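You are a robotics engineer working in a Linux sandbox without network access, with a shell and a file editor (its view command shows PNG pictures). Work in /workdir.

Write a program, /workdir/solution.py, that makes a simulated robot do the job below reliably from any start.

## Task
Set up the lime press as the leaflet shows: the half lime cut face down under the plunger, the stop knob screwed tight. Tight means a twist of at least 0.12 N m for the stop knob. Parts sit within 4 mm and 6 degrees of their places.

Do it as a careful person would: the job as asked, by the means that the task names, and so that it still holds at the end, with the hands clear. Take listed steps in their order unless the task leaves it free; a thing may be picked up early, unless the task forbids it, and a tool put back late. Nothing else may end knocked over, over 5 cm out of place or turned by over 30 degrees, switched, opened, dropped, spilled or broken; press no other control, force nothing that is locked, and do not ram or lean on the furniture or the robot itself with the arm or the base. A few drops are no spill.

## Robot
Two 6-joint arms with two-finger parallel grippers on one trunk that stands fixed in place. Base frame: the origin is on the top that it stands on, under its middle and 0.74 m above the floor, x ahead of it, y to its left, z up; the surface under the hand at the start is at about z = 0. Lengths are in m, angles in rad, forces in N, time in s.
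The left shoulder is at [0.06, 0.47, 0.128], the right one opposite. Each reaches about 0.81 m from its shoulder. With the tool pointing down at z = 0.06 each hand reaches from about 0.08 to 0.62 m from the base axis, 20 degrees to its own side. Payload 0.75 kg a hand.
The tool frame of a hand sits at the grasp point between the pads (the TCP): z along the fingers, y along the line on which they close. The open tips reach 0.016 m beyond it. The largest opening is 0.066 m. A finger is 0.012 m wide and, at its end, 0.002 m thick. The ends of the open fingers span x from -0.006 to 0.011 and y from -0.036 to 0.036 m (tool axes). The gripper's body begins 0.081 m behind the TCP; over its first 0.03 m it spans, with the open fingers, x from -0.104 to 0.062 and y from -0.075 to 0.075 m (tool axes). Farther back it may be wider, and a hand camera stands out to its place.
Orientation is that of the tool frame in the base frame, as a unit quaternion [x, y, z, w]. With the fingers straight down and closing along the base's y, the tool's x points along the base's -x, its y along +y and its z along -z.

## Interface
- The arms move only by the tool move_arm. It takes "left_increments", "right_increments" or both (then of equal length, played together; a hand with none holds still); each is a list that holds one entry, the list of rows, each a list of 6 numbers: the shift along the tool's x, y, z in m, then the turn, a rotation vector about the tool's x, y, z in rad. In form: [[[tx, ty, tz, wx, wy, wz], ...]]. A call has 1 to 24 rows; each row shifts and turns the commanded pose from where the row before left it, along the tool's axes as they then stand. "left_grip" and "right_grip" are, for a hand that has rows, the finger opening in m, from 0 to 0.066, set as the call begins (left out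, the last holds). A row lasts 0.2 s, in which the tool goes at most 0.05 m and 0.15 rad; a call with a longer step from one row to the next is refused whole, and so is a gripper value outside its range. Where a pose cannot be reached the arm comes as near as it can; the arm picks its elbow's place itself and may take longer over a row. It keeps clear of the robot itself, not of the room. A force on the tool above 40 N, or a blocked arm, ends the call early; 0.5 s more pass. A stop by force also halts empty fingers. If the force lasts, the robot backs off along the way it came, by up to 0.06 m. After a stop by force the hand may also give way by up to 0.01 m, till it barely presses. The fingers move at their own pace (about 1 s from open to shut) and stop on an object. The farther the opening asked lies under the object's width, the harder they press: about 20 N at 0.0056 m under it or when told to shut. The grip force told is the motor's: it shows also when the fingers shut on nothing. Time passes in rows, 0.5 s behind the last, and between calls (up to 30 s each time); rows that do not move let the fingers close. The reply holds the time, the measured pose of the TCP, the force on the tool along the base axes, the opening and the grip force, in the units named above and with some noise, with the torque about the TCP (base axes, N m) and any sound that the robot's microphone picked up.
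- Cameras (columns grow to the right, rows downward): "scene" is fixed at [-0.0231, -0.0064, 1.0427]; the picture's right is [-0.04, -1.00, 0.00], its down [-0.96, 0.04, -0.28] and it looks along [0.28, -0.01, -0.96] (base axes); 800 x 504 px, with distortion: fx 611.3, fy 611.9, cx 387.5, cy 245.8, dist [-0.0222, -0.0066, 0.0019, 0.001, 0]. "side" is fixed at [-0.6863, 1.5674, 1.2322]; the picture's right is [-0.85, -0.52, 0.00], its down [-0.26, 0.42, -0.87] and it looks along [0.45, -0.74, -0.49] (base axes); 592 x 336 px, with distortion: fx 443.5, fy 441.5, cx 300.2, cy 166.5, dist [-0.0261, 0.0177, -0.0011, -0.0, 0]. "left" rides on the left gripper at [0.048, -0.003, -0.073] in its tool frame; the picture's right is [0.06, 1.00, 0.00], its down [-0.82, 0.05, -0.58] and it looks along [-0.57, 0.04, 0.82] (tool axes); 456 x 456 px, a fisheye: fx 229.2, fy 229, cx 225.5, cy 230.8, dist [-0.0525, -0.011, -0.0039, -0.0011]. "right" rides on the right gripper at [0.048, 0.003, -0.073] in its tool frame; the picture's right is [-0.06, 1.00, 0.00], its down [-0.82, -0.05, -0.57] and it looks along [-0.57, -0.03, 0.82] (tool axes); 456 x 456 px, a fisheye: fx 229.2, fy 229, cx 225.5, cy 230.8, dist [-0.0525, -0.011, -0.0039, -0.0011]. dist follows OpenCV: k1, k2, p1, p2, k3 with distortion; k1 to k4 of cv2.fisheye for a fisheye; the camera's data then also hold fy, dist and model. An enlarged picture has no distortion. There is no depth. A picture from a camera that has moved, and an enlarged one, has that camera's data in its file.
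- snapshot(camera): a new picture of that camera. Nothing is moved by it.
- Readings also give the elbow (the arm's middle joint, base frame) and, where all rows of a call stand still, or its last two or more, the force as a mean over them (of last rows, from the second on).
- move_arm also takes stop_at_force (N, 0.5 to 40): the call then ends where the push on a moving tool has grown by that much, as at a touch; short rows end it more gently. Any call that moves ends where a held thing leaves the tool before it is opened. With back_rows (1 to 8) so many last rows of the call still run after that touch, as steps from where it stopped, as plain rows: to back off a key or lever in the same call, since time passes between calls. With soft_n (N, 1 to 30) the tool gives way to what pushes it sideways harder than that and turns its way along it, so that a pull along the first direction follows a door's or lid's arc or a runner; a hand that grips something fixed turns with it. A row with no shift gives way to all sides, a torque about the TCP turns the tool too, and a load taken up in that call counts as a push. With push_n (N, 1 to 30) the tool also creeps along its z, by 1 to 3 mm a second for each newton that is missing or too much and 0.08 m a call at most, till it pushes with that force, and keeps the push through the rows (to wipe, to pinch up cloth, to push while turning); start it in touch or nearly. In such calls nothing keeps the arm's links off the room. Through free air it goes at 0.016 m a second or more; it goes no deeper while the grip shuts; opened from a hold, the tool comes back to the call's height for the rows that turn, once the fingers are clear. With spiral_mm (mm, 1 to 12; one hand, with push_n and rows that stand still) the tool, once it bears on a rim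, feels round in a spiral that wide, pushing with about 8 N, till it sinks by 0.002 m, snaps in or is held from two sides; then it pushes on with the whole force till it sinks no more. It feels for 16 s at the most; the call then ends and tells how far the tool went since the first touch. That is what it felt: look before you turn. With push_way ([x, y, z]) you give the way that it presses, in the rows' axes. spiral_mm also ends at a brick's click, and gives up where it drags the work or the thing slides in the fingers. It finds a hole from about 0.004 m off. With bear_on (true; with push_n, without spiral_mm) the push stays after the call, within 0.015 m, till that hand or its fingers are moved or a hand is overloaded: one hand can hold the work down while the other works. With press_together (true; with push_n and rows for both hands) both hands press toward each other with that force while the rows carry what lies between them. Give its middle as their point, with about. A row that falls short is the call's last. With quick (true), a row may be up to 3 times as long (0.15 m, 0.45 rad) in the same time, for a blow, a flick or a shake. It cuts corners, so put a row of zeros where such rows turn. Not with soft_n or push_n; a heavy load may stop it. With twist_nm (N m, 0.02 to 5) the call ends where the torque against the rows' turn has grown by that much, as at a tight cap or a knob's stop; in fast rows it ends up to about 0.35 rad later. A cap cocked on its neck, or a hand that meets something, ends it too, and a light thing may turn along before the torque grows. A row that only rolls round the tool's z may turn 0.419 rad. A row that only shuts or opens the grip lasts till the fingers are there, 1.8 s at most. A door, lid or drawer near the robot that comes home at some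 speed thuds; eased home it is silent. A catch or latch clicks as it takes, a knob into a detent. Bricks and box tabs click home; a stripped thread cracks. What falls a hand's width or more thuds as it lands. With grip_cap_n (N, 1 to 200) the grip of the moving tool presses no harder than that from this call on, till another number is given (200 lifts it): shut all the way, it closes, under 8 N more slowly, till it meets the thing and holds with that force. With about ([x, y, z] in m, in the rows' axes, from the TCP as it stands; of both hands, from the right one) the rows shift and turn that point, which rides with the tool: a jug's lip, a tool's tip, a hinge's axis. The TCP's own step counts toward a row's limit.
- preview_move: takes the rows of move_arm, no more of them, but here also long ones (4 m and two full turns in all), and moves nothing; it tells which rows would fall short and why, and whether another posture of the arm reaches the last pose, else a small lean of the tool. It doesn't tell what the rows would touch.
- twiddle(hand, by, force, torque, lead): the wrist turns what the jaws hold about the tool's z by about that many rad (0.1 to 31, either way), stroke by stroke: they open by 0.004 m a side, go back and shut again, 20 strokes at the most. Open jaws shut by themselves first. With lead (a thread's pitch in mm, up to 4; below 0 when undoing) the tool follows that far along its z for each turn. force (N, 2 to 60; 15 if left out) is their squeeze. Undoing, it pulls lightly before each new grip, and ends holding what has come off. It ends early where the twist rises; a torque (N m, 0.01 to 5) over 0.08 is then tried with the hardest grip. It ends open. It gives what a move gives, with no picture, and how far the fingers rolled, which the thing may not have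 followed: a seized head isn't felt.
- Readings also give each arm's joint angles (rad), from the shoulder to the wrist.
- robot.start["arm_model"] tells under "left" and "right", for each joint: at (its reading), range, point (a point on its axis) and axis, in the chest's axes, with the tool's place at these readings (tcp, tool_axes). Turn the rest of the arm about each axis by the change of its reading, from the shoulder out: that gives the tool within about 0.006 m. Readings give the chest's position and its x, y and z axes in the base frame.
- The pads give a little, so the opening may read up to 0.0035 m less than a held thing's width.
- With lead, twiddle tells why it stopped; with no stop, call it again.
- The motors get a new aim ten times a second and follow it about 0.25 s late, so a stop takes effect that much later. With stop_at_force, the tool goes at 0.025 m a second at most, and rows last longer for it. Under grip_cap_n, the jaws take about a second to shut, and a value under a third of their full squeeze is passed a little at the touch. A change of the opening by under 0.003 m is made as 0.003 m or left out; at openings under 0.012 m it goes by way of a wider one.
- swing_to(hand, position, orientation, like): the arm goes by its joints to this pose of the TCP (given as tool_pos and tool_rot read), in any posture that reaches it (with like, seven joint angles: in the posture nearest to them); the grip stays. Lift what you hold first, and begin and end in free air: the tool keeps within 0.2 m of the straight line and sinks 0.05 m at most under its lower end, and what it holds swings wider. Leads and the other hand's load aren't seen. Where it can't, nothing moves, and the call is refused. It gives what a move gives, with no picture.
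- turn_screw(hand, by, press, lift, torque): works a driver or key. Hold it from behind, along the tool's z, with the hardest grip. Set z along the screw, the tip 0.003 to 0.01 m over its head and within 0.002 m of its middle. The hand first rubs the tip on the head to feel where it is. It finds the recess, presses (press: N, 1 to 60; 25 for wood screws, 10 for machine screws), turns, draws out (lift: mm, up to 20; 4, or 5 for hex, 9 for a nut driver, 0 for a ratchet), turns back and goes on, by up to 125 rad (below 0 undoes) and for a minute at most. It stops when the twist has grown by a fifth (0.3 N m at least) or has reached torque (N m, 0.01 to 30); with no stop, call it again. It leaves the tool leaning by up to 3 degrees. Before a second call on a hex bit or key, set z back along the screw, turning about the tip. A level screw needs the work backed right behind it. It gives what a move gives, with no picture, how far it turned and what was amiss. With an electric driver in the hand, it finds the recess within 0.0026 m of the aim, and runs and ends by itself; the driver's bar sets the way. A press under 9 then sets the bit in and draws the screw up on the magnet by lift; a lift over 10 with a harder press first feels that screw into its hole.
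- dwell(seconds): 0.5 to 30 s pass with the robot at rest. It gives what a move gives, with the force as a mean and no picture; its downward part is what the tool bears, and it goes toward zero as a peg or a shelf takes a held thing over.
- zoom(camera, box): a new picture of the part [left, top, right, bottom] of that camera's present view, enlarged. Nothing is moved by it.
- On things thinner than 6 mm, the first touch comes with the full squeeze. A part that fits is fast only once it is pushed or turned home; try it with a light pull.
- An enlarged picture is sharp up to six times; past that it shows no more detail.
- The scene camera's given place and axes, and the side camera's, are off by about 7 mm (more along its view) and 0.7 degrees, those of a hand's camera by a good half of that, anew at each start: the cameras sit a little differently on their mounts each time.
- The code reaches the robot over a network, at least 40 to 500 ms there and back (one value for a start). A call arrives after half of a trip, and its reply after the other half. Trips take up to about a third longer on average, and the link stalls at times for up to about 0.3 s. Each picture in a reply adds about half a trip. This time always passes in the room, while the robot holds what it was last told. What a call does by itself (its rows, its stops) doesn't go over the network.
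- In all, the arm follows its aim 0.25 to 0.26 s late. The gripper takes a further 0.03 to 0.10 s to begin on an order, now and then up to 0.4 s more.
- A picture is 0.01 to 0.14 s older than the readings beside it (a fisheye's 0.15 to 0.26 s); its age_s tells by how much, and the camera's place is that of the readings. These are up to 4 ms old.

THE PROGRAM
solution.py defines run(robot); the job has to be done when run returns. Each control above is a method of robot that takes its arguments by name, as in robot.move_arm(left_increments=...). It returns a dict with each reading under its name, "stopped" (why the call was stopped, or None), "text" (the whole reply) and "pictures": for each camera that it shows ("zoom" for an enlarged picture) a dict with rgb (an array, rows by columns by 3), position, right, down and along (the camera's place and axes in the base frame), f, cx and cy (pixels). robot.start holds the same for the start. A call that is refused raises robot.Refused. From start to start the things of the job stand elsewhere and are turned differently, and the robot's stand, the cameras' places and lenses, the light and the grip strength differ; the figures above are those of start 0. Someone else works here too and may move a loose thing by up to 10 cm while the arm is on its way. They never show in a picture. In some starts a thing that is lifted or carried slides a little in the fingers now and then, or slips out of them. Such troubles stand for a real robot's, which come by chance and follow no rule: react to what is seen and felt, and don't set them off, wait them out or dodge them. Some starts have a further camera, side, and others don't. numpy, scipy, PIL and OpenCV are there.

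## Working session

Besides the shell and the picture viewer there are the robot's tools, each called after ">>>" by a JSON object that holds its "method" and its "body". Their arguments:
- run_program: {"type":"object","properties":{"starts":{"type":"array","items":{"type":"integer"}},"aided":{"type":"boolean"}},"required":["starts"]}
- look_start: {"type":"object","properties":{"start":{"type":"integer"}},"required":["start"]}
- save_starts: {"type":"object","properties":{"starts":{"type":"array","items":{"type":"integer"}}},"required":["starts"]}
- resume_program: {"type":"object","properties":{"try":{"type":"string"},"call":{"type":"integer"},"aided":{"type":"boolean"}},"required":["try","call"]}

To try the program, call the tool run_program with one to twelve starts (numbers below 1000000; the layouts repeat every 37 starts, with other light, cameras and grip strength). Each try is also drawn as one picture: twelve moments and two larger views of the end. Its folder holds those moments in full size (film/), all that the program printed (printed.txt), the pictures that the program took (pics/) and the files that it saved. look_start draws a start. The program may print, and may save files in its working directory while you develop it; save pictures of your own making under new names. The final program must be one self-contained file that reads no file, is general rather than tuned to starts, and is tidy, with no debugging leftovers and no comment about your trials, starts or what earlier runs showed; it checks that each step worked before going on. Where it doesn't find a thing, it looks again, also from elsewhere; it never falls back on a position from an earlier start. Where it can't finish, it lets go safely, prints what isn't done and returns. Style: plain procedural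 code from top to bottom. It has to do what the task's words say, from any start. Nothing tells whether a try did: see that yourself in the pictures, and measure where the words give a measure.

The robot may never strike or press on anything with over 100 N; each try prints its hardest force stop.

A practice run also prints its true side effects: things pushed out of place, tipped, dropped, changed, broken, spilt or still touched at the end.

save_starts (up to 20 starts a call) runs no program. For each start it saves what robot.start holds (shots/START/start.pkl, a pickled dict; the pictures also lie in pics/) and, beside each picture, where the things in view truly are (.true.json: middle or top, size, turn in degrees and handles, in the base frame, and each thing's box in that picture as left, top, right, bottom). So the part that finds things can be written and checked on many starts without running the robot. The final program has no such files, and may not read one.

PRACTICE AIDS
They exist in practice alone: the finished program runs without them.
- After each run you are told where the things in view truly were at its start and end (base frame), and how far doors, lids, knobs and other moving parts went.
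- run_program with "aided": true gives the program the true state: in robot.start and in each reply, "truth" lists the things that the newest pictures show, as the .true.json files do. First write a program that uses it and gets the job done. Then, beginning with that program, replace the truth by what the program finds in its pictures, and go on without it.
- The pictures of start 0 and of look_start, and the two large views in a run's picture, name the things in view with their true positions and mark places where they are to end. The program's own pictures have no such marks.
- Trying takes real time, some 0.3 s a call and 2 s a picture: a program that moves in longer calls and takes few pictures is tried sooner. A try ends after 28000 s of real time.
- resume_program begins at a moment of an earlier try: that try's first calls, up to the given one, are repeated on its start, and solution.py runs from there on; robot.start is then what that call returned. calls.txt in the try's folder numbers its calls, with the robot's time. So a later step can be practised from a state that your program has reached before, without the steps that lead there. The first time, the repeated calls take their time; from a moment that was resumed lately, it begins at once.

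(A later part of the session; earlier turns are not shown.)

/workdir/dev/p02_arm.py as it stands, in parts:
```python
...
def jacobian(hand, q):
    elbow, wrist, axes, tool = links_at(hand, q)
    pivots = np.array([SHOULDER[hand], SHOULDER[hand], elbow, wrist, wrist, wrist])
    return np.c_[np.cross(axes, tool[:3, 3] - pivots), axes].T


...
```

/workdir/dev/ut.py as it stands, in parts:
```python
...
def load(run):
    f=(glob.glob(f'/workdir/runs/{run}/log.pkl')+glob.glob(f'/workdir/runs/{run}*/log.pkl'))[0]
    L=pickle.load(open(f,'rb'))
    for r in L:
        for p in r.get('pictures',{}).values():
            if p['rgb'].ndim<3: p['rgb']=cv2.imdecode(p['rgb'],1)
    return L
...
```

```bash
cd /workdir/runs; grep -n -v " fit " 020_start1/debug.txt | cut -c1-170 | head -130
```

```text
1:   1.4 c1 glide left True miss [ 1.3 -1.3 -7.8] [ 4.9  2.5 -0.2] at [285.5  28.4 297.8] F [-1.0, 0.3, -11.1] 
2:   5.6 c2 glide left True miss [ 6.  -4.4 -8. ] [ 0.5 -1.9 -0.1] at [294.  434.4 388. ] F [0.7, -1.1, -5.4] 
3:   7.8 c4 glide right True miss [-0.1 -0.  -4.5] [-0.2  0.7  0. ] at [ 374.7 -395.2  294.5] F [-5.8, -1.3, -5.3] 
4:   9.6 c5 glide right True miss [0.3 2.  0.1] [ 0.   0.  -0.1] at [ 299.7 -432.   379.9] F [0.9, 0.5, -3.2] 
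13:  10.3 c14 find True  (9s)
14:  25.3 c15 travel right True miss [ 2.3 -2.5  6.1] [ 0.7 -0.4 -0.1] at [239.9 -59.4 288.2] F [-2.9, -6.8, -3.8] 
19:  33.6 c18 travel right True miss [-0.2  0.6  5. ] [ 0.5 -0.2  0. ] at [343.  -58.1 193.6] F [-1.2, -0.8, 1.5] 
22:  46.5 c22 travel right True miss [ 2.1 -1.1  0.6] [ 0.  -0.5 -0.2] at [202.5  45.9 226.3] F [-1.7, -14.2, -5.4] 
25:  46.5 c23 calibrate right True offsets [ 1.1 -0.1  0.  -1.3  1.1  1. ] (4s)
30:  46.5 c26 face_threaded_post right True  
31:  46.5 CHECKPOINT glass 26
32:  49.3 c27 set_fingers right  71.6 -> 66.0 F 0.0 
33:  49.3 c27 best_grip right glass  cost 1.53 tilt 40 az -96 
34:  59.9 c29 travel right True miss [-0.2  1.2  1.3] [-0.5  0.9 -0.5] at [ 235.4 -421.9  147. ] F [3.3, 5.4, 0.3] 
37:  59.9 c30 best_grip right glass  cost 1.44 tilt 40 az -96 
38:  63.7 c31 travel right True miss [-0.7  0.8  0.6] [-0.2 -0.1 -0.1] at [ 238.5 -419.8   92.8] F [-0.7, 1.4, 2.7] 
41:  63.7 c32 settle right True miss [-0.3  0.8  0.6] [-0.3 -0.1 -0. ] at [ 238.6 -419.7   92.8] F [-0.7, 1.4, 2.7] 
42:  66.0 c33 glide right True miss [-0.8  0.4 -0.2] [0.1 0.  0.1] at [ 239.1 -419.4   64.6] F [0.4, 0.1, 3.1] 
43:  67.2 c34 glide right True miss [-0.4  0.6  0. ] [ 0.1 -0.   0. ] at [ 238.6 -419.5   58.3] F [-0.2, 0.5, 4.1] 
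44:  67.2 c34 settle right True miss [-0.4  0.6  0. ] [ 0.1 -0.   0. ] at [ 238.6 -419.5   58.3] F [-0.2, 0.5, 4.1] 
45:  70.9 c36 set_fingers right  0.0 -> 51.7 F 8.1 
46:  73.3 c37 glide right True miss [-0.5 -0.2 -0.5] [0.2 0.4 0.4] at [ 239.1 -419.4   93.8] F [0.5, -0.2, -5.9] 
48:  73.3 c38 look_at_held right True tip in part [-0.1 -3.3 46.2] tilt 40.0 roll 0.1 
49:  73.3 c38 pick right glass True  (3s)
50:  88.3 c41 travel right True miss [4.2 1.1 6.4] [ 0.8 -0.6 -0.2] at [281.2  59.2  92.7] F [-0.4, -1.4, 2.5] 
51:  89.4 c42 glide right True miss [1.3 0.6 4.3] [ 0.3 -0.4 -0. ] at [284.1  59.7  94.9] F [0.6, 4.2, -4.7] 
52:  90.4 c43 glide right True miss [-0.2  0.8  0. ] [0.3 0.2 0.3] at [285.6  59.6  99.2] F [-0.1, 3.0, -5.5] 
53:  90.4 c43 settle right True miss [-0.2  0.8  0. ] [0.3 0.2 0.3] at [285.6  59.6  99.2] F [-0.1, 3.0, -5.5] 
55:  90.4 c44 look_at_held right True tip in part [-0.8 -2.7 46.1] tilt 40.1 roll 1.0 
57:  92.2 c45 glide right True miss [-0.4  1.1 -1.2] [ 0.1  0.3 -0.2] at [285.3  58.4  90.2] F [2.2, 16.1, -1.9] 
58:  93.2 c46 glide right True miss [-0.5  0.5 -2. ] [-0.1  0.3  0. ] at [285.4  59.   91. ] F [-1.8, -12.2, -0.5] 
59:  94.2 c47 glide right True miss [ 0.4 -0.5 -0. ] [-0.2 -0.   0.1] at [284.5  60.   89.1] F [-2.2, -11.5, -0.5] 
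60:  94.2 c47 settle right True miss [ 0.4 -0.5 -0. ] [-0.2 -0.   0.1] at [284.5  60.   89.1] F [-2.2, -11.5, -0.5] 
62:  94.2 c48 look_at_held right True tip in part [-0.4 -3.5 46. ] tilt 39.2 roll 0.4 
64:  94.2 c48 bring right   
65:  96.1 c49 glide right True miss [ 0.3 -0.3  0.5] [ 0.2  0.  -0.1] at [285.4  60.4  83.8] F [-2.8, -11.3, -1.3] 
66:  97.3 c50 glide right True miss [0.4 0.3 1.4] [-0.1 -0.2 -0.2] at [285.3  59.8  77. ] F [0.2, 1.3, 2.4] 
67:  98.4 c51 glide right True miss [ 0.1 -0.1 -0.4] [ 0.1 -0.1  0.1] at [285.6  60.2  76.7] F [-2.6, -9.6, 0.3] 
68: 100.4 c52 set_fingers right  60.6 -> 60.7 F 0.1 
69: 102.7 c53 glide right True miss [ 0.1 -0.2 -0.8] [0.  0.  0.1] at [285.5  60.4 112.5] F [0.9, 2.4, -5.0] 
72: 102.7 c54 is_seated right glass True miss [-0.5  0.1 -0.5] tilt 0.4 
73: 102.7 c54 stack glass True  (6s)
74: 102.7 CHECKPOINT collar 54
75: 105.9 c56 set_fingers right  78.0 -> 65.7 F 0.0 
76: 105.9 c56 best_grip right collar  cost 2.40 tilt 40 az -96 
77: 119.6 c59 travel right True miss [ 0.6 -0.6 -1.9] [-0.5  0.6 -0. ] at [ 378.4 -392.5  117.5] F [7.4, 3.8, -1.3] 
80: 119.6 c60 best_grip right collar  cost 2.45 tilt 40 az -96 
81: 123.5 c61 travel right True miss [-2.3 -1.  -2.5] [-0.3  0.7 -0.3] at [ 385.  -370.3   66.6] F [0.8, 0.4, 3.3] 
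84: 125.2 c63 glide right True miss [ 1.   0.8 -0.4] [ 0.4 -0.2 -0. ] at [ 382.2 -372.4   64.6] F [-1.6, -0.2, 1.6] 
85: 125.2 c63 settle right True miss [ 1.   0.8 -0.4] [ 0.4 -0.2 -0. ] at [ 382.2 -372.4   64.6] F [-1.6, -0.2, 1.6] 
86: 127.2 c64 glide right True miss [-1.3 -1.  -0. ] [-0.3  0.2 -0.1] at [ 385.1 -360.4   37. ] F [0.8, -0.7, 3.7] 
87: 128.4 c65 glide right True miss [ 0.7 -1.1  1. ] [0.1 0.2 0.2] at [ 383.3 -358.2   30.4] F [-0.6, -0.3, 1.6] 
88: 129.5 c66 glide right True miss [-1.1 -0.1 -1.4] [ 0.1 -0.1  0.1] at [ 385.  -359.2   32.7] F [3.0, 1.6, -2.2] 
89: 130.4 c67 glide right True miss [0.9 0.9 1.2] [ 0.  -0.2 -0. ] at [ 383.1 -360.2   30.2] F [7.3, 3.3, -1.9] 
90: 130.4 c67 settle right False miss [0.9 0.9 1.2] [ 0.  -0.2 -0. ] at [ 383.1 -360.2   30.2] F [7.3, 3.3, -1.9] 
91: 134.0 c69 set_fingers right  0.0 -> 57.1 F 8.3 
92: 136.3 c70 glide right True miss [ 0.3  0.5 -0.4] [0.  0.  0.1] at [ 382.  -373.    63.4] F [0.9, 0.7, -4.9] 
94: 136.3 c71 look_at_held right True tip in part [-0.2 -3.5 11.2] tilt 40.0 roll -0.1 
95: 136.3 c71 pick right collar True  (5s)
96: 150.4 c74 travel right True miss [2.4 1.4 2.7] [ 0.3 -0.4 -0.1] at [282.4  59.3 113.1] F [-1.1, -1.0, 2.1] 
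97: 151.4 c75 glide right True miss [0.9 1.1 2.9] [ 0.6  0.1 -0.1] at [284.   59.5 112.8] F [-2.5, -11.7, -1.0] 
98: 152.3 c76 glide right True miss [-1.6  0.3  0.8] [0.  0.1 0. ] at [286.5  60.3 115. ] F [1.9, 8.5, -3.2] 
99: 152.3 c76 settle right True miss [-1.6  0.3  0.8] [0.  0.1 0. ] at [286.5  60.3 115. ] F [1.9, 8.5, -3.2] 
101: 152.3 c77 look_at_held right True tip in part [-0.1 -3.2 11.2] tilt 39.8 roll 0.1 
104: 154.3 c78 glide right True miss [-0.1  0.5  1.7] [ 0. -0. -0.] at [284.6  60.2 104.2] F [-0.1, -1.8, 1.8] 
105: 155.3 c79 glide right True miss [ 0.4 -0.  -0.7] [0.  0.  0.2] at [284.1  60.6 106.6] F [-2.0, -12.2, -0.9] 
106: 155.3 c79 settle right True miss [ 0.4 -0.  -0.7] [0.  0.  0.2] at [284.1  60.6 106.6] F [-2.0, -12.2, -0.9] 
108: 155.3 c80 look_at_held right True tip in part [-0.1 -3.2 11.3] tilt 39.8 roll 0.1 
111: 155.3 c80 bring right   
112: 157.2 c81 glide right True miss [0.6 0.2 1.5] [ 0.1 -0.  -0.1] at [283.8  60.4 100.7] F [-1.5, -3.9, 1.7] 
113: 158.4 c82 glide right True miss [-0.2  0.2 -0.4] [ 0.2 -0.1 -0.2] at [284.6  60.4  96.6] F [0.2, 0.7, 2.6] 
114: 159.4 c83 glide right True miss [-0.5  0.   0.8] [ 0.2 -0.1  0.1] at [284.9  60.6  93.4] F [-0.6, -2.7, 1.5] 
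115: 162.3 c85 set_fingers right  67.0 -> 66.0 F 0.0 
116: 164.7 c86 glide right True miss [ 0.3 -0.4 -0.1] [ 0.1  0.  -0.2] at [284.4  60.9 125.1] F [0.6, 2.9, -4.4] 
119: 164.7 c87 is_seated right collar True miss [ 0.4 -0.   0.1] tilt 0.2 
120: 164.7 c87 stack collar True  (8s)
121: 164.7 CHECKPOINT strainer 87
122: 166.6 c88 set_fingers right  78.0 -> 66.0 F 0.0 
123: 166.6 c88 best_grip right strainer  cost 2.64 tilt 10 az -48 
124: 180.8 c91 travel right True miss [-1.4 -0.1 -2.4] [-0.5  0.5  0.1] at [ 209.5 -273.4  127.4] F [3.1, 4.9, 1.0] 
127: 180.8 c92 best_grip right strainer  cost 2.66 tilt 10 az -48 
128: 185.0 c93 travel right True miss [-0.8 -0.3 -0.4] [-0.3 -0.1 -0. ] at [ 210.7 -272.3   70.4] F [-1.4, 0.4, 3.1] 
131: 185.0 c94 settle right True miss [-0.1  0.2 -0.7] [-0.3  0.  -0.1] at [ 210.6 -272.3   70.7] F [-1.4, 0.4, 3.1] 
132: 187.3 c95 glide right True miss [ 0.  -0.2 -0.3] [0.3 0.2 0.3] at [ 210.4 -271.8   41.3] F [0.5, 0.0, 2.8] 
133: 188.5 c96 glide right True miss [-0.2 -0.7 -0.1] [ 0.   0.1 -0.4] at [ 210.7 -271.4   35.1] F [0.2, 0.8, 2.4] 
134: 188.5 c96 settle right True miss [-0.2 -0.7 -0.1] [ 0.   0.1 -0.4] at [ 210.7 -271.4   35.1] F [0.2, 0.8, 2.4] 
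135: 191.8 c98 set_fingers right  0.0 -> 57.4 F 7.8 
136: 194.2 c99 glide right True miss [ 1.3 -0.4  0. ] [-0.2 -0.3 -0.5] at [ 209.4 -271.    70.1] F [-0.7, 1.4, -4.4] 
138: 194.2 c100 look_at_held right True tip in part [ 0.8 -0.7  9.5] tilt 9.6 roll 0.2 
139: 194.2 c100 pick right strainer True  (5s)
140: 209.2 c103 travel right True miss [-1.7  0.7  4.5] [ 0.6 -0.4  0.5] at [292.6  58.6 127.8] F [-5.7, -10.4, -1.8] 
141: 210.2 c104 glide right True miss [-1.5  0.1  3.6] [0.2 0.1 0.2] at [292.4  59.1 128.7] F [7.9, 17.7, 1.6] 
142: 211.2 c105 glide right True miss [-0.2  0.1 -0.8] [ 0.   0.2 -0. ] at [291.1  59.2 133.1] F [1.4, 2.6, -4.3] 
143: 211.2 c105 settle right True miss [-0.2  0.1 -0.8] [ 0.   0.2 -0. ] at [291.1  59.2 133.1] F [1.4, 2.6, -4.3] 
145: 211.2 c106 look_at_held right True tip in part [ 0.9 -0.7  9.3] tilt 9.9 roll 0.3 
149: 213.5 c107 glide right True miss [-0.2 -0.1 -1.6] [ 0.1 -0.   0.2] at [290.7  59.3 123.9] F [7.5, 15.2, 1.9] 
150: 214.5 c108 glide right True miss [1.3 0.3 2.1] [ 0.1 -0.4 -0.1] at [289.2  58.9 120.2] F [8.1, 17.5, 1.7] 
151: 215.5 c109 glide right True miss [ 0.8  0.2 -2.3] [-0.2  0.1 -0. ] at [289.7  59.1 124.6] F [0.7, 0.6, -3.7] 
152: 216.5 c110 glide right True miss [-0.7 -0.6 -2.2] [-0.5  0.2  0. ] at [291.2  59.9 124.5] F [-5.7, -10.6, -1.9] 
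153: 217.5 c111 glide right True miss [ 0.4 -0.8 -1.7] [-0.4 -0.1 -0.2] at [290.1  60.1 124.1] F [-0.9, 0.1, 1.1] 
154: 218.5 c112 glide right True miss [0.9 0.8 1.6] [ 0.4 -0.1 -0.1] at [289.6  58.5 120.8] F [-5.6, -12.2, -2.8] 
155: 218.5 c112 settle right False miss [0.9 0.8 1.6] [ 0.4 -0.1 -0.1] at [289.6  58.5 120.8] F [-5.6, -12.2, -2.8] 
157: 218.5 c113 look_at_held right True tip in part [ 1.  -0.8  9.2] tilt 10.1 roll 0.4 
161: 220.5 c114 glide right True miss [0.2 0.1 2.2] [ 0.1 -0.   0. ] at [290.4  59.  120. ] F [7.4, 16.5, 1.0] 
162: 221.6 c115 glide right True miss [-0.5  0.8 -1.4] [-0.   0.   0.1] at [291.1  58.3 123.7] F [2.0, 5.2, -2.6] 
163: 222.6 c116 glide right True miss [-0.5 -1.9 -2.1] [-0.5 -0.  -0.1] at [291.   61.  124.4] F [-4.9, -12.6, -2.3] 
164: 223.6 c117 glide right True miss [-0.6 -1.4 -1.6] [-0.3  0.  -0. ] at [291.1  60.5 123.9] F [6.9, 14.7, -0.5] 
165: 224.6 c118 glide right True miss [0.9 0.5 1. ] [ 0.   0.  -0.1] at [289.7  58.6 121.2] F [7.6, 16.4, 1.4] 
166: 225.5 c119 glide right True miss [ 0.3 -0.5 -1.9] [-0.2  0.1  0.1] at [290.3  59.6 124.2] F [-6.0, -12.9, -3.0] 
167: 225.5 c119 settle right False miss [ 0.3 -0.5 -1.9] [-0.2  0.1  0.1] at [290.3  59.6 124.2] F [-6.0, -12.9, -3.0] 
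169: 225.5 c120 look_at_held right True tip in part [ 0.9 -0.8  9.2] tilt 10.1 roll 0.3 
173: 227.5 c121 glide right True miss [-0.6 -0.4 -1.3] [-0.3  0.   0.2] at [291.1  59.4 123.7] F [-0.1, 1.0, 2.0] 
174: 228.4 c122 glide right True miss [0.7 1.6 2.8] [ 0.6  0.  -0. ] at [289.8  57.4 119.6] F [-0.7, -0.8, 1.5] 
175: 229.4 c123 glide right True miss [-1.  -1.2 -2.2] [-0.4  0.1 -0. ] at [291.5  60.2 124.6] F [-4.8, -11.7, -2.6] 
176: 230.4 c124 glide right True miss [-0.3 -0.1  0.7] [ 0.  -0.1  0.1] at [290.8  59.1 121.6] F [2.8, 5.8, -0.3] 
177: 230.4 c124 settle right True miss [-0.3 -0.1  0.7] [ 0.  -0.1  0.1] at [290.8  59.1 121.6] F [2.8, 5.8, -0.3] 
179: 230.4 c125 look_at_held right True tip in part [ 0.9 -0.8  9.3] tilt 10.0 roll 0.3 
183: 230.4 c125 bring right   (5s)
184: 232.7 c126 glide right True miss [0.  1.  2.1] [ 0.4 -0.  -0.1] at [290.5  57.9 116.5] F [7.3, 14.1, 1.9] 
185: 233.9 c127 glide right True miss [1.4 0.2 1.8] [ 0.2  0.  -0.1] at [289.   58.8 110.8] F [7.6, 15.5, 1.2] 
186: 234.8 c128 glide right True miss [ 0.7 -1.4 -0.4] [-0.3  0.2 -0.2] at [289.8  60.4 111. ] F [-0.6, -0.4, -0.8] 
187: 237.8 c130 set_fingers right  67.0 -> 66.0 F 0.1 
188: 240.2 c131 glide right True miss [0.3 0.4 1.2] [ 0.1 -0.   0.1] at [290.9  59.7 145.2] F [-5.6, -12.5, -3.7] 
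191: 240.2 c132 is_seated right strainer True miss [-0.4  1.1  0.3] tilt 0.6 
192: 240.2 c132 stack strainer True  (10s)
193: 240.2 CHECKPOINT lime 132
194: 242.0 c133 set_fingers right  65.0 -> 66.0 F 0.0 
195: 242.0 c133 best_grip right lime  cost 3.14 tilt 10 az 12 
196: 252.6 c135 travel right True miss [-0.6 -0.8 -1.1] [-0.4  0.4 -0.3] at [ 290.6 -153.4  120.6] F [-0.1, -0.3, 2.8] 
200: 252.6 c137 best_grip right lime  cost 3.14 tilt 10 az 6 
```

View /workdir/runs/020_start1/film.png

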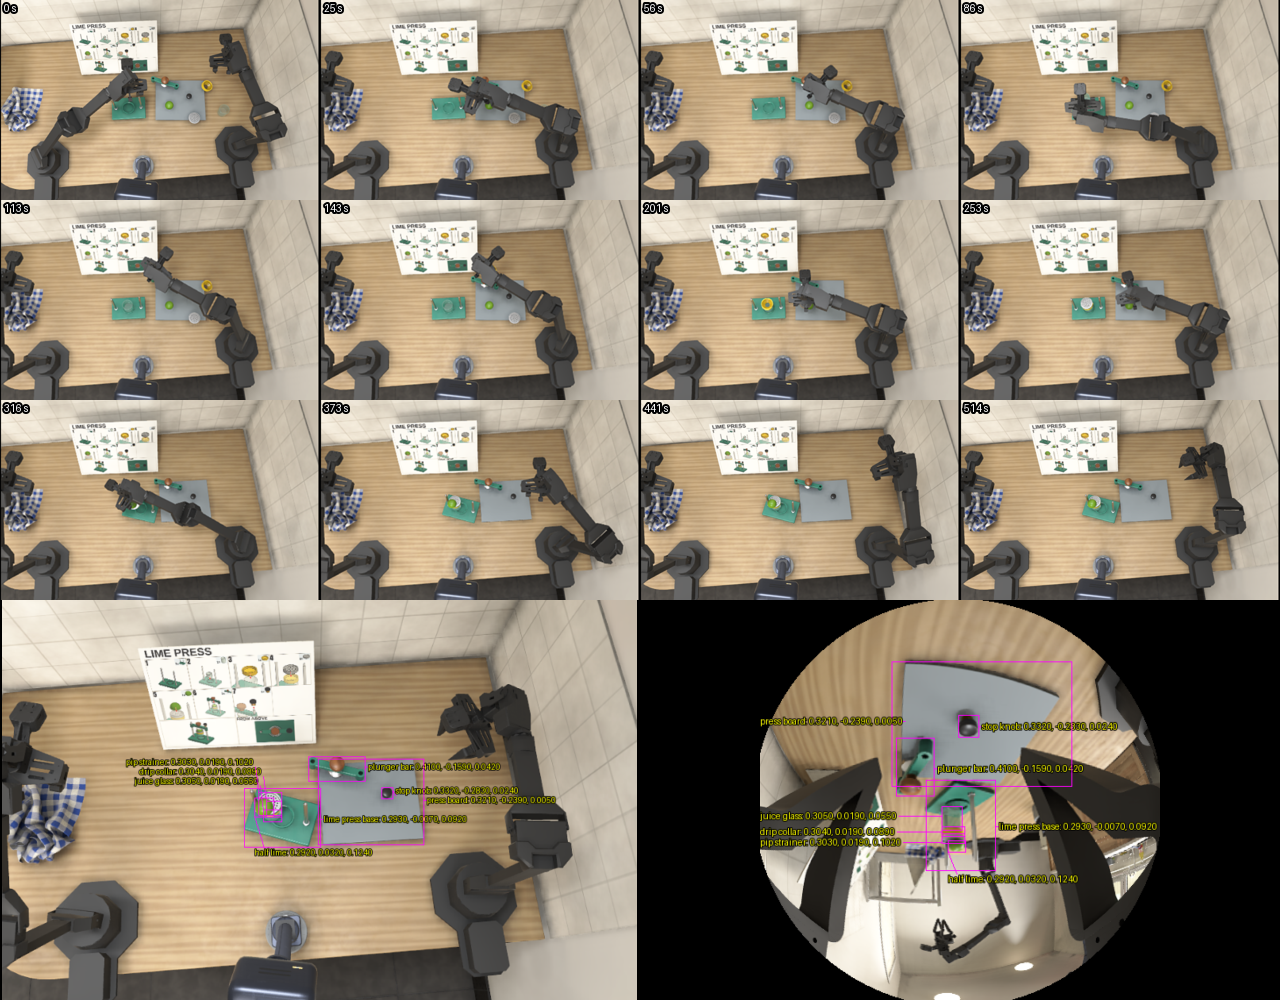

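```bash
cd /workdir/runs; sed -n 200,275p 020_start1/debug.txt | cut -c1-190
```

```text
 252.6 c137 best_grip right lime  cost 3.14 tilt 10 az 6 
 256.8 c138 travel right True miss [ 0.4 -0.3 -0.8] [-0.   0.  -0.2] at [ 292.  -152.    65.3] F [0.9, 0.5, 3.8] 
 256.8 #70 c139 fit right board share 0.94 n 68 step [-0. -0. -0.] [-0.  0.  0.] | vs truth [-4.7  1.7 -0. ] tilt 0.0/0.0
 256.8 #71 c139 fit right lime share 0.96 n 70 step [-0.1 -0.5 -0. ] [ 0. -0. -0.] | vs truth [-5.3  2.4 -0.5] tilt 0.0/0.0
 256.8 #72 c140 fit right lime share 0.81 n 144 step [-0.2  0.2  1. ] [ 0.  0. -0.] | vs truth [-5.4  2.6  0.5] tilt 0.0/0.0
 256.8 c140 settle right True miss [ 0.3 -0.7 -0.6] [-0.   0.  -0.2] at [ 292.1 -151.9   65.1] F [0.9, 0.5, 3.8] 
 259.4 c141 glide right True miss [-0.1  0.1  0.3] [0.2 0.1 0. ] at [ 292.5 -152.7   35.2] F [0.5, 0.4, 4.1] 
 260.5 c142 glide right True miss [-0.   0.3  0.3] [ 0.2 -0.2  0.1] at [ 292.5 -152.9   29.2] F [0.4, 1.5, 2.6] 
 260.5 c142 settle right True miss [-0.   0.3  0.3] [ 0.2 -0.2  0.1] at [ 292.5 -152.9   29.2] F [0.4, 1.5, 2.6] 
 264.7 c144 set_fingers right  0.0 -> 43.3 F 3.8 
 267.1 c145 glide right True miss [ 0.6 -0.9 -0.8] [-0.3  0.  -0.1] at [ 291.9 -152.    65. ] F [0.9, 1.6, -5.0] 
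 267.1 #73 c146 fit right lime share 0.81 n 68 step [-0.2 -0.2  1.3] [ 0.1 -1.7 -0. ] | vs truth [-6.4  1.9  0.6] tilt 1.7/0.0
 267.1 c146 look_at_held right True tip in part [1.5 0.3 3. ] tilt 8.2 roll -0.1 
 267.1 #74 c147 fit right lime share 0.71 n 114 step [-0.   0.1  0.9] [ 0.2 -3.2 -0. ] | vs truth [-7.1  1.9  1.5] tilt 4.9/0.0
 267.1 c147 look_at_held right True tip in part [1.6 0.2 2. ] tilt 5.0 roll -0.0 
 267.1 c147 pick right lime True  (5s)
 281.1 c150 travel right True miss [ 1.4 -1.5  3.3] [ 0.1 -0.2 -0. ] at [289.6  63.1 133.6] F [-6.8, -15.4, -4.1] 
 282.1 c151 glide right True miss [0.1 0.6 2.7] [ 0.4 -0.3 -0. ] at [291.   61.  134.2] F [7.7, 18.6, 2.2] 
 282.1 c151 settle right True miss [0.1 0.6 2.7] [ 0.4 -0.3 -0. ] at [291.   61.  134.2] F [7.7, 18.6, 2.2] 
 282.1 #75 c152 fit right lime share 0.87 n 71 step [ 0.1 -0.2 -0.5] [-0.  -0.1  0. ] | vs truth [-9.1  1.5  0.3] tilt 0.4/5.0
 282.1 c152 look_at_held right True tip in part [1.7 0.4 2.5] tilt 4.9 roll 0.1 
 282.1 #76 c152 fit right base share 0.84 n 249 step [0.3 0.5 0.2] [ 0.1 -0.3  0.1] | vs truth [-8.1  2.4 -0.3] tilt 0.3/0.0
 282.1 #77 c152 fit right collar share 0.70 n 43 step [0.  0.2 0. ] [-0.1  0.1 -0. ] | vs truth [-7.6  2.3 -0.4] tilt 0.3/0.0
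 282.1 #78 c152 fit right strainer share 0.85 n 116 step [0.  0.1 0.2] [ 0.2 -0.   0. ] | vs truth [-8.1  1.4 -0.1] tilt 0.4/0.0
 282.1 #79 c153 fit right lime share 0.77 n 114 step [-0.1  0.2  0.3] [ 0.8 -1.  -0. ] | vs truth [-9.4  1.2  0.4] tilt 0.7/5.0
 282.1 c153 look_at_held right True tip in part [1.5 0.1 2.1] tilt 3.8 roll 0.5 
 282.1 #80 c153 fit right strainer share 0.86 n 232 step [-0.2  0.5 -0.1] [ 0.5  0.1 -0. ] | vs truth [-8.3  1.8 -0.3] tilt 0.3/0.0
 284.4 c154 glide right True miss [-0.9 -0.1 -2.4] [0.1 0.1 0. ] at [292.2  62.  129.5] F [-6.8, -12.5, -2.8] 
 285.4 c155 glide right True miss [-0.3 -0.6  2.1] [ 0.2 -0.2  0.1] at [291.6  62.5 125. ] F [4.2, 9.0, -1.6] 
 286.4 c156 glide right True miss [ 0.7 -0.1 -2.8] [-0.4  0.4 -0.2] at [290.6  62.1 129.9] F [7.0, 15.1, 0.6] 
 287.4 c157 glide right True miss [-0.3  0.3 -2.5] [-0.1  0.1  0.1] at [291.6  61.7 129.6] F [-6.9, -13.7, -3.1] 
 288.9 c158 glide right True miss [ 0.6 -0.5  3.7] [ 0.4 -0.4 -0.2] at [290.7  62.5 123.4] F [-0.9, 1.2, 2.1] 
 289.9 c159 glide right True miss [0.9 0.2 6.2] [ 0.4 -0.4  0. ] at [290.4  61.8 120.9] F [-0.4, 0.7, -3.4] 
 289.9 c159 settle right False miss [0.9 0.2 6.2] [ 0.4 -0.4  0. ] at [290.4  61.8 120.9] F [-0.4, 0.7, -3.4] 
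 289.9 #81 c160 fit right lime share 0.87 n 67 step [ 0.2 -0.2 -1.3] [ 0.8 -0.5 -0. ] | vs truth [-9.  2. -1.] tilt 0.5/2.0
 289.9 c160 look_at_held right True tip in part [1.6 0.4 3.4] tilt 2.8 roll 0.5 
 289.9 #82 c160 fit right base share 0.82 n 261 step [-0.3  0.1 -0.2] [ 0.  -0.1  0.1] | vs truth [-8.5  2.2 -0.7] tilt 0.1/0.0
 289.9 #83 c160 fit right collar share 0.69 n 48 step [-0.1  0.1  0. ] [-0.1  0.1 -0. ] | vs truth [-7.7  1.3 -0.4] tilt 0.4/0.0
 289.9 #84 c160 fit right strainer share 0.82 n 130 step [-0.1 -0.  -0.4] [ 0.  0. -0.] | vs truth [-8.2  1.5 -0.6] tilt 0.3/0.0
 289.9 #85 c161 fit right lime share 0.65 n 104 step [ 0.1 -0.1  0.7] [ 2.2 -1.1 -0. ] | vs truth [-8.7  1.3 -0.1] tilt 2.8/2.0
 289.9 #86 c161 fit right lime share 0.67 n 102 step [0.1 0.1 0.8] [ 4.5 -2.7 -0.1] | vs truth [-9.  1. -0.] tilt 5.6/2.0
 289.9 c161 look_at_held right True tip in part [1.7 0.4 2.5] tilt 2.5 roll 0.5 
 289.9 #87 c161 fit right strainer share 0.85 n 232 step [-0.1  0.1 -0.5] [-0.1 -0.   0. ] | vs truth [-8.3  1.7 -0.8] tilt 0.2/0.0
 293.5 c162 glide right True miss [ 5.1 14.   4.2] [-0.3  0.4  0.2] at [286.9  49.6 123. ] F [-1.3, -2.4, 1.4] 
 295.1 c163 glide right True miss [ 5.9 13.7  5.7] [-0.2  0.1 -0.2] at [286.1  49.9 121.5] F [-1.1, -1.3, 2.9] 
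 296.6 c164 glide right True miss [ 6.3 14.6  5.6] [-0.1 -0.1 -0.3] at [285.7  49.  121.6] F [-1.9, -4.2, 0.2] 
 298.2 c165 glide right True miss [ 7.3 13.9  4.1] [-0.3 -0.   0.2] at [284.7  49.7 123.1] F [-0.7, -1.0, 1.2] 
 299.8 c166 glide right True miss [ 7.3 14.9  5.7] [-0.1 -0.1  0.1] at [284.7  48.8 121.5] F [3.4, 7.8, 6.3] 
 301.4 c167 glide right True miss [ 7.9 15.7  5.9] [-0.3  0.2 -0.2] at [284.   47.9 121.3] F [4.7, 12.2, 7.1] 
 301.4 c167 settle right False miss [ 7.9 15.7  5.9] [-0.3  0.2 -0.2] at [284.   47.9 121.3] F [4.7, 12.2, 7.1] 
 301.4 #88 c168 fit right lime share 0.84 n 65 step [-0.   0.1  0.7] [-0.7  0.3  0. ] | vs truth [-9.   1.1  1. ] tilt 0.4/7.0
 301.4 c168 look_at_held right True tip in part [1.6 0.3 1.8] tilt 1.8 roll 0.6 
 301.4 #89 c168 fit right base share 0.81 n 257 step [0.  0.4 0.1] [ 0.1 -0.2  0.1] | vs truth [-8.2  2.3 -0.5] tilt 0.2/0.0
 301.4 #90 c168 fit right collar share 0.00 n 0 step [0. 0. 0.] [0. 0. 0.] | vs truth [-7.7  5.1 -0.4] tilt 0.3/0.0
 301.4 #91 c168 fit right strainer share 0.45 n 105 step [ 0.3 -0.5 -1.1] [ 0. -0.  0.] | vs truth [-7.9  7.1 -1.5] tilt 0.2/0.0
 301.4 #92 c169 fit right lime share 0.64 n 100 step [-0.1  0.1  0.4] [-0.4 -0.3  0. ] | vs truth [-9.1  1.1  1.4] tilt 0.9/7.0
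 301.4 #93 c169 fit right lime share 0.62 n 101 step [-0.1  0.2  0.4] [ 0.8 -0.6 -0. ] | vs truth [-9.1  0.9  1.4] tilt 0.5/7.0
 301.4 c169 look_at_held right True tip in part [1.5 0.2 1.4] tilt 2.8 roll 0.7 
 301.4 #94 c169 fit right base share 0.77 n 209 step [-0.1  0.6  0.2] [ 0.  -0.   0.1] | vs truth [-8.2  2.6 -0.3] tilt 0.0/0.0
 304.3 c170 glide right True miss [11.6 25.6  5.5] [-0.2  0.2 -0.5] at [280.5  37.8 120.6] F [5.5, 12.3, 10.5] 
 306.3 c171 glide right True miss [14.  57.2 14.5] [-1.2  1.6 -2.4] at [278.1   6.2 111.7] F [10.8, 19.5, 13.8] 
 306.3 STOPPED move_arm stopped in row 10 (right hand): the force on the tool passed its limit at 46 N (the readings are from after the stop); the commanded pose is now the measured one
 308.8 c172 glide right False miss [ 39.2 109.1  11.4] [-5.7  4.2 -2.8] at [252.9 -45.7 114.8] F [-0.3, 5.8, -2.4] 
 308.8 c172 settle right False miss [ 39.2 109.1  11.4] [-5.7  4.2 -2.8] at [252.9 -45.7 114.8] F [-0.3, 5.8, -2.4] 
 308.8 #95 c173 fit right lime share 0.79 n 65 step [-0.9 -2.1 -1.9] [ 0.2 -0.2 -0. ] | vs truth [-9.  -2.3  8.7] tilt 7.3/64.0
 308.8 c173 look_at_held right True tip in part [4.  0.6 3. ] tilt 3.1 roll 0.8 
 308.8 #96 c173 fit right base share 0.18 n 288 step [-0.3 -0.7 -0.1] [-0.   0.1  0.1] | vs truth [ 0.8 64.5 -0.6] tilt 0.1/0.0
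 308.8 #97 c173 fit right collar share 0.33 n 57 step [0.5 0.3 0.7] [ 0. -0. -0.] | vs truth [17.8 87.5 15.3] tilt 0.3/65.0
 308.8 #98 c173 fit right strainer share 0.23 n 168 step [ 0.8 -0.1  0.4] [ 0.1  0.  -0.1] | vs truth [25.7 98.5 23.9] tilt 0.3/65.0
 308.8 #99 c174 fit right lime share 0.24 n 98 step [-0.   0.7  0.9] [-0.2  0.1  0. ] | vs truth [-9.  -1.5  9.6] tilt 7.1/64.0
 308.8 #100 c174 fit right lime share 0.74 n 108 step [ 4.1  9.6 -3.3] [ 3.2 -1.9 -0. ] | vs truth [-5.3  6.6  5.3] tilt 11.1/64.0
 308.8 c174 look_at_held right True tip in part [-5.2 -1.4  7.9] tilt 6.8 roll 0.9 
 315.6 c175 glide right True miss [ 7.2 24.1  1.9] [-0.7  0.1  1.6] at [282.7  33.7 130.6] F [-1.5, -5.1, 4.4] 
 317.6 c176 glide right True miss [ 8.4 22.3  2. ] [-1.   0.3  1. ] at [281.5  35.6 130.5] F [-1.2, -4.0, 4.2] 
 319.4 c177 glide right True miss [ 8.7 22.3  2.4] [-0.9  0.4  0.1] at [281.2  35.6 130.2] F [-0.2, -0.3, 9.4] 
 321.2 c178 glide right True miss [ 9.5 24.5  3.1] [-0.5  0.4  0.1] at [280.4  33.3 129.4] F [-1.2, -5.9, 10.1] 
```

```bash
cd /workdir/runs; sed -n 72,135p 020_start3/debug.txt | cut -c1-190
```

```text
  88.8 #30 c51 fit right glass share 0.76 n 216 step [-1.2 -0.3 -0.2] [ 0.1 -0.2 -0. ] | vs truth [-4.9  4.1 -0.7] tilt 0.3/0.0
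  88.8 c51 is_seated right glass True miss [-1.1 -0.3 -0.3] tilt 0.3 
  88.8 c51 stack glass True  (7s)
  88.8 CHECKPOINT collar 51
  92.1 c53 set_fingers right  78.0 -> 65.5 F 0.0 
  92.1 c53 best_grip right collar  cost 2.80 tilt 5 az 30 
 101.4 c55 travel right True miss [-0.5 -0.3 -2.8] [-0.6  0.6 -0.5] at [ 326.2 -355.1  127.3] F [7.3, 2.7, -0.9] 
 101.4 #31 c56 fit right board share 0.95 n 158 step [ 0.5 -1.5 -0.8] [-0.1 -0.  -0. ] | vs truth [-2.3  2.7 -0.8] tilt 0.1/0.0
 101.4 #32 c56 fit right collar share 0.77 n 234 step [ 0.5  0.4 -0.7] [ 0.1 -0.2  0. ] | vs truth [-1.2  3.  -0.7] tilt 0.3/0.0
 101.4 c56 best_grip right collar  cost 2.77 tilt 5 az 36 
 105.8 c57 travel right True miss [-0.4  0.  -0.1] [-0.3  0.3 -0. ] at [ 326.4 -355.4   69.6] F [0.8, 0.7, 3.8] 
 105.8 #33 c58 fit right board share 0.95 n 152 step [ 0.4 -0.4 -0.4] [ 0.  0. -0.] | vs truth [-2.2  2.9 -0.4] tilt 0.0/0.0
 105.8 #34 c58 fit right collar share 0.75 n 338 step [ 0.3 -0.1 -0.3] [ 0.1 -0.1  0. ] | vs truth [-1.   2.8 -0.3] tilt 0.2/0.0
 105.8 c58 settle right True miss [-0.  -0.3 -0.6] [-0.3  0.2 -0. ] at [ 326.3 -355.3   70.1] F [0.8, 0.7, 3.8] 
 108.3 c59 glide right True miss [ 0.2 -0.6 -0.7] [ 0.1 -0.1 -0.4] at [ 326.1 -355.    41.1] F [0.2, 0.4, 4.4] 
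 109.5 c60 glide right True miss [-0.5 -1.   0.3] [ 0.1  0.1 -0.4] at [ 326.8 -354.6   34.2] F [1.0, 0.5, 3.6] 
 110.5 c61 glide right True miss [0.3 0.3 1. ] [ 0.2 -0.1  0.4] at [ 326.  -355.9   33.5] F [5.6, 2.0, -3.1] 
 111.5 c62 glide right True miss [ 0.3 -0.  -0.3] [0.  0.  0.3] at [ 326.  -355.6   34.8] F [6.2, 3.5, -1.8] 
 111.5 c62 settle right False miss [ 0.3 -0.  -0.3] [0.  0.  0.3] at [ 326.  -355.6   34.8] F [6.2, 3.5, -1.8] 
 114.9 c64 set_fingers right  0.0 -> 56.9 F 8.7 
 117.1 c65 glide right True miss [ 0.  -0.1  0.2] [-0.  -0.1 -0.1] at [ 326.  -355.5   69.6] F [1.6, -0.1, -6.3] 
 117.1 #35 c66 fit right collar share 0.75 n 377 step [0.3 0.1 0.1] [ 0.4  0.2 -0. ] | vs truth [-0.9  2.  -0.1] tilt 0.5/0.0
 117.1 c66 look_at_held right True tip in part [-0.   0.2  9.8] tilt 4.9 roll -0.5 
 117.1 c66 pick right collar True  (5s)
 124.1 STOPPED move_arm stopped in row 24 (right hand): the held thing left the tool; the commanded pose is now the measured one
 130.9 c68 travel right False miss [-34.   31.3 -14.9] [-0.4  1.2  0.6] at [358.5   9.4 132.9] F [-0.7, -2.3, -3.9] 
 130.9 c68 bring right   
 134.1 c70 set_fingers right  67.0 -> 65.8 F 0.1 
 136.5 c71 glide right True miss [ 0.8  0.1 -7.2] [-0.4  0.1  0.7] at [356.4   8.  174. ] F [-8.3, -12.3, -4.7] 
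 145.5 c73 travel right True miss [7.  3.2 1.7] [-0.7 -0.2  0.1] at [ 293.  -433.2  378.3] F [5.0, 0.8, 5.0] 
 146.3 #36 c76 fit scene collar share 0.79 n 429 step [-3.1  2.1  2.2] [ 7.8 11.2 -0. ] | vs truth [-3.   4.7 -3.2] tilt 13.6/14.0
 146.3 c76 find True  
 149.3 c77 set_fingers right  78.0 -> 65.8 F 0.1 
 149.3 c77 best_grip right collar  cost 4.75 tilt 5 az -186 
 164.2 c80 travel right True miss [ 4.7 -5.5 13.4] [ 1.1  0.4 -0.9] at [421.1 -31.2  82.7] F [-9.9, -12.0, -0.4] 
 164.2 #37 c81 fit right board share 0.91 n 20 step [-1.3  0.1  0.1] [-0.   0.   0.1] | vs truth [-1.3 -0.2  0.1] tilt 0.0/0.0
 164.2 #38 c81 fit right collar share 0.50 n 280 step [-6.  -0.5  0.4] [0.5 0.3 0.1] | vs truth [-2.3 -0.4 -4.6] tilt 1.7/14.0
 164.2 c81 best_grip right collar  cost 6.48 tilt 5 az -192 
 167.9 c82 travel right True miss [0.2 0.5 5.3] [ 0.4 -0.1 -0.2] at [418.6 -37.1  54.2] F [7.0, 8.1, 2.9] 
 167.9 #39 c83 fit right board share 0.98 n 16 step [-0.   0.1 -0. ] [0. 0. 0.] | vs truth [-0.4 -0.2 -0. ] tilt 0.0/0.0
 167.9 #40 c83 fit right collar share 0.45 n 348 step [ 3.5 -1.6  0.7] [ 0.2  0.2 -0. ] | vs truth [ 1.6 -2.1 -4.2] tilt 0.4/14.0
 167.9 c83 pick right collar False  
 183.5 c86 travel right True miss [-0.  -0.9 -1.7] [ 0.2 -0.1 -0.6] at [ 300.  -429.1  381.7] F [-3.4, -0.6, -5.3] 
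 184.3 #41 c89 fit scene collar share 0.79 n 429 step [-3.6  2.   2.7] [ 7.5 10.4 -0. ] | vs truth [ 2.4  0.6 -2.6] tilt 12.8/14.0
 184.3 c89 find True  
 187.4 c90 set_fingers right  78.0 -> 65.8 F 0.0 
 187.4 c90 best_grip right collar  cost 4.99 tilt 5 az -186 
 201.2 c93 travel right True miss [-0.2 -4.1  3.5] [-0.2  0.4  0.1] at [430.7 -36.3  92.6] F [-10.8, -11.4, -2.2] 
 201.2 #42 c94 fit right board share 0.92 n 19 step [-0.2 -0.   0. ] [-0.  0.  0.] | vs truth [ 1.7 -3.2  0. ] tilt 0.0/0.0
 201.2 #43 c94 fit right collar share 0.48 n 272 step [-3.6 -1.4  2.4] [0.3 0.8 0. ] | vs truth [ 5.  -5.  -2.6] tilt 1.9/14.0
 201.2 c94 pick right collar False  
 214.5 c97 travel right True miss [2.7 0.9 0.8] [-0.1  0.1 -0.3] at [ 297.3 -430.9  379.2] F [0.3, -1.4, 4.0] 
 215.3 #44 c100 fit scene collar share 0.79 n 428 step [-3.   0.2  4.3] [ 7.3  9.7 -0. ] | vs truth [ 6.9 -3.2 -1. ] tilt 12.2/14.0
 215.3 c100 find True  
 218.3 c101 set_fingers right  78.0 -> 65.8 F 0.1 
 218.3 c101 best_grip right collar  cost 5.52 tilt 5 az -186 
 232.1 c104 travel right True miss [ 1.2 -3.6  5.8] [0.1 0.1 0. ] at [433.6 -40.2  90.4] F [0.6, -0.2, 1.7] 
 232.1 #45 c105 fit right board share 0.92 n 20 step [-0.7 -0.2  0.2] [-0.  0. -0.] | vs truth [ 3.2 -6.1  0.2] tilt 0.0/0.0
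 232.1 #46 c105 fit right collar share 0.48 n 276 step [-3.9 -1.2  2.6] [0.2 0.8 0. ] | vs truth [ 9.  -8.2 -2.5] tilt 1.8/14.0
 232.1 c105 pick right collar False  
 245.6 c108 travel right True miss [2.8 0.  0.1] [ 0.1  0.1 -0.2] at [ 297.2 -430.   379.9] F [-0.6, -0.5, 4.3] 
 246.4 #47 c111 fit scene collar share 0.78 n 429 step [-4.4  1.   4.2] [ 7.   9.2 -0. ] | vs truth [11.3 -6.4 -1.1] tilt 11.6/14.0
 246.4 c111 find True  
 246.4 c111 stack collar False  (18s)
```

```bash
cd /workdir/dev; cat ut.py | head -30; cat > k1.py <<'E'
from ut import *
M=[]
for r in ('020_start1','020_start3','020_start2','020_start22'):
    M+= [dict(m,run=r) for m in pickle.load(open(f'/workdir/runs/{r}/moves.pkl','rb'))]
np.set_printoptions(precision=1,suppress=True,linewidth=220)
for m in M:
    if m['run']=='020_start1' and 149<=m['n']<=171 and m['aim'] is not None:
        c=m['commands'][-1]; tau=jacobian(m['hand'],m['q1']).T@m['W']
        print(m['n'],len(m['commands']),'q',np.round(m['q1'],2).tolist()[1:5],'want',(m['aim'][0][-1]-m['q0'])*1e3,'got',(m['q1']-m['q0'])*1e3,'lag',(c-m['q1'])*1e3,'tau',np.round(tau,2).tolist())
E
python3 k1.py
```

```text
import pickle, cv2, numpy as np, glob
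np.set_printoptions(precision=4, suppress=True, linewidth=200)
def load(run):
    f=(glob.glob(f'/workdir/runs/{run}/log.pkl')+glob.glob(f'/workdir/runs/{run}*/log.pkl'))[0]
    L=pickle.load(open(f,'rb'))
    for r in L:
        for p in r.get('pictures',{}).values():
            if p['rgb'].ndim<3: p['rgb']=cv2.imdecode(p['rgb'],1)
    return L
def pics(L):
    return {r['tag']:dict(list(r['pictures'].values())[0],rec=r) for r in L if r.get('pictures') and r['tag']!='start'}
def sheet(ims,cols,name='a',labels=None,scale=1):
    ims=[cv2.resize(i,None,fx=scale,fy=scale,interpolation=cv2.INTER_AREA if scale<1 else cv2.INTER_CUBIC) if scale!=1 else i for i in ims]
    h=max(i.shape[0] for i in ims); w=max(i.shape[1] for i in ims)
    rows=-(-len(ims)//cols); out=np.zeros((rows*h,cols*w,3),np.uint8)
    for k,i in enumerate(ims):
        y,x=k//cols*h,k%cols*w; out[y:y+i.shape[0],x:x+i.shape[1]]=i[...,::-1]
        if labels: cv2.putText(out,str(labels[k]),(x+3,y+14),0,0.5,(255,0,255),1)
    cv2.imwrite(f'/workdir/pics/{name}.png',out)
def scatter(x,y,col,title='',size=(300,260)):
    im=np.full((size[1],size[0],3),255,np.uint8); x=np.asarray(x,float); y=np.asarray(y,float)
    x0,x1=min(x.min(),0),max(x.max(),0); y0,y1=min(y.min(),0),max(y.max(),0)
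    X=lambda v:int(35+(v-x0)/(x1-x0+1e-9)*(size[0]-45)); Y=lambda v:int(size[1]-20-(v-y0)/(y1-y0+1e-9)*(size[1]-45))
    cv2.line(im,(X(x0),Y(0)),(X(x1),Y(0)),(180,180,180)); cv2.line(im,(X(0),Y(y0)),(X(0),Y(y1)),(180,180,180))
    for a,b,c in zip(x,y,col): cv2.circle(im,(X(a),Y(b)),2,(255,0,0) if c else (0,0,255),-1)
    for t,p in ((title,(60,12)),('%.1f'%y1,(0,Y(y1)+4)),('%.1f'%y0,(0,Y(y0))),('%.1f'%x0,(30,size[1]-4)),('%.1f'%x1,(size[0]-35,size[1]-4))): cv2.putText(im,t,p,0,0.4,(0,0,0))
    return imTraceback (most recent call last):
  File "/workdir/dev/k1.py", line 8, in <module>
    c=m['commands'][-1]; tau=jacobian(m['hand'],m['q1']).T@m['W']
                             ^^^^^^^^
NameError: name 'jacobian' is not defined
```

```bash
cd /workdir/dev; cat > lib.py <<'E'
import glob
exec(''.join(open(p).read() for p in sorted(glob.glob('/workdir/dev/p[0-9]*_*.py'))))
from ut import *
E
sed -i 's/^from ut import \*/from lib import */' k1.py; python3 k1.py
```

```text
150 1 q [0.88, 0.49, 0.01, 1.68] want [-2.3 -7.8  4.  -2.7  0.9 -2. ] got [-3.5 -2.9  3.3 -0.2  4.6 -3. ] lag [ -4.  -47.4   9.3  -3.9  -3.9  -2.5] tau [0.34, -1.13, -3.45, 0.25, -4.02, -0.01]
153 2 q [0.92, 0.43, 0.02, 1.71] want [ -1.9  24.3 -23.9   7.3   9.7  -0.8] got [ -2.7  37.7 -58.    5.5  31.   -2. ] lag [ -4.4 -29.6  29.3   1.9 -21.4  -2.3] tau [0.6, 1.48, 2.62, 0.1, 2.74, 0.03]
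154 1 q [0.92, 0.44, 0.02, 1.7] want [  0.7 -13.5  34.3   2.  -21.3   1.1] got [ -0.1   0.1  15.    4.  -11.2   2. ] lag [  2.5 -70.7  52.5  -0.6 -33.1   0.7] tau [-0.06, 0.78, -0.99, -0.13, -2.08, -0.05]
155 1 q [0.89, 0.49, 0.02, 1.67] want [  0.7 -13.7  19.4  -1.9 -10.1  -0.9] got [  2.7 -30.9  43.5  -4.4 -26.   -2. ] lag [  0.5 -53.5  22.5  -0.1 -14.1  -2.3] tau [-0.13, -0.3, -2.52, 0.05, -3.31, -0.01]
156 1 q [0.9, 0.46, 0.02, 1.69] want [ -2.1  17.1 -24.    2.7  16.    1.1] got [ -2.7  16.4 -30.9   2.5  21.5   2. ] lag [ -3.9 -26.5  22.7   1.6 -16.4   0.6] tau [0.44, 1.6, 2.88, 0.11, 2.93, -0.03]
157 1 q [0.92, 0.44, 0.02, 1.7] want [ 0.5  0.7  7.   0.3 -5.5 -0.9] got [  0.8  16.7 -11.8   3.6   6.2  -4. ] lag [  2.3 -42.8  53.4  -1.6 -34.5  -0.4] tau [0.77, -1.07, -0.59, 0.34, -0.01, -0.0]
158 1 q [0.91, 0.48, 0.02, 1.68] want [ -0.3 -16.1  18.9  -3.2 -11.8   3.1] got [ -0.  -13.9  35.2  -0.  -20.8   4. ] lag [ -1.  -60.4  37.1  -5.5 -25.5   0.6] tau [0.41, 1.77, 0.77, 0.2, -0.26, -0.03]
161 6 q [1.02, 0.24, 0.03, 1.89] want [  -4.   139.8 -278.5   11.5  236.5   -1.5] got [  -4.6  116.4 -235.8    7.1  209.8    0. ] lag [ -3.8  -4.9 -14.7   2.9   6.5  -4.9] tau [0.08, -0.94, -0.25, -0.03, 0.4, 0.04]
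162 4 q [1.03, 0.23, 0.03, 1.89] want [ -0.   23.4 -42.7   5.4  27.2  -1.4] got [ -0.1   7.7 -10.    4.9   5.5  -6. ] lag [ -4.   10.8 -47.4   3.3  20.2  -0.3] tau [0.22, -1.71, -0.71, 0.04, 0.27, 0.05]
163 4 q [1.02, 0.25, 0.04, 1.89] want [  0.1  15.7 -32.7   0.5  21.7   4.6] got [-1.1 -8.6 17.1  3.3 -4.2 -1. ] lag [ -1.9  30.8 -97.2   0.5  46.2   5.7] tau [0.0, -0.27, 0.27, -0.11, 0.74, 0.01]
164 4 q [1.03, 0.24, 0.04, 1.9] want [  1.2  24.3 -49.8  -2.8  26.    5.6] got [  2.1   4.6 -14.4   0.    6.7  10. ] lag [   1.6   47.8 -132.6   -3.5   65.6    1.3] tau [0.15, -0.76, -0.29, 0.12, 0.16, -0.02]
165 4 q [0.99, 0.31, 0.04, 1.86] want [ -1.   19.8 -35.4  -2.8  19.4  -4.4] got [ -0.8 -34.2  73.8  -0.3 -36.9  -3. ] lag [  -4.6  101.8 -241.9   -6.   121.8   -0.7] tau [0.03, -3.37, -2.55, 0.13, -1.41, 0.01]
166 4 q [0.95, 0.4, 0.04, 1.81] want [  -0.3   54.  -109.3   -2.3   56.3   -1.4] got [  1.3 -43.9  86.9  -2.9 -48.1  -4. ] lag [  -6.2  199.1 -438.    -5.4  226.2    1.9] tau [0.38, -4.11, -3.78, 0.4, -2.58, -0.01]
169 4 q [0.84, 0.61, 0.04, 1.71] want [  -2.5   99.5 -195.9    4.   104.3    0.6] got [  -1.9 -107.8  208.9    1.7  -97.7  -10. ] lag [  -6.9  406.4 -842.8    0.3  428.2    9.9] tau [-0.03, -5.73, -5.06, 0.04, -2.43, 0.02]
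170 6 q [0.64, 1.0, 0.02, 1.5] want [  -1.2  207.3 -404.8    2.9  202.8   11. ] got [ -14.6 -201.2  396.5  -15.5 -218.7  -49. ] lag [    6.5   814.9 -1644.1    18.6   841.7    69.9] tau [-0.37, -6.39, -7.82, -0.45, -3.2, -0.4]
171 13 q [0.35, 1.47, 0.01, 1.22] want [  12.8  408.6 -801.3   19.1  422.4   60.5] got [   5.6 -286.6  467.4   -7.6 -270.6    0. ] lag [   13.7  1510.2 -2912.8    45.2  1534.8   130.3] tau [1.45, 0.02, -1.69, 1.37, -2.0, -0.11]
```

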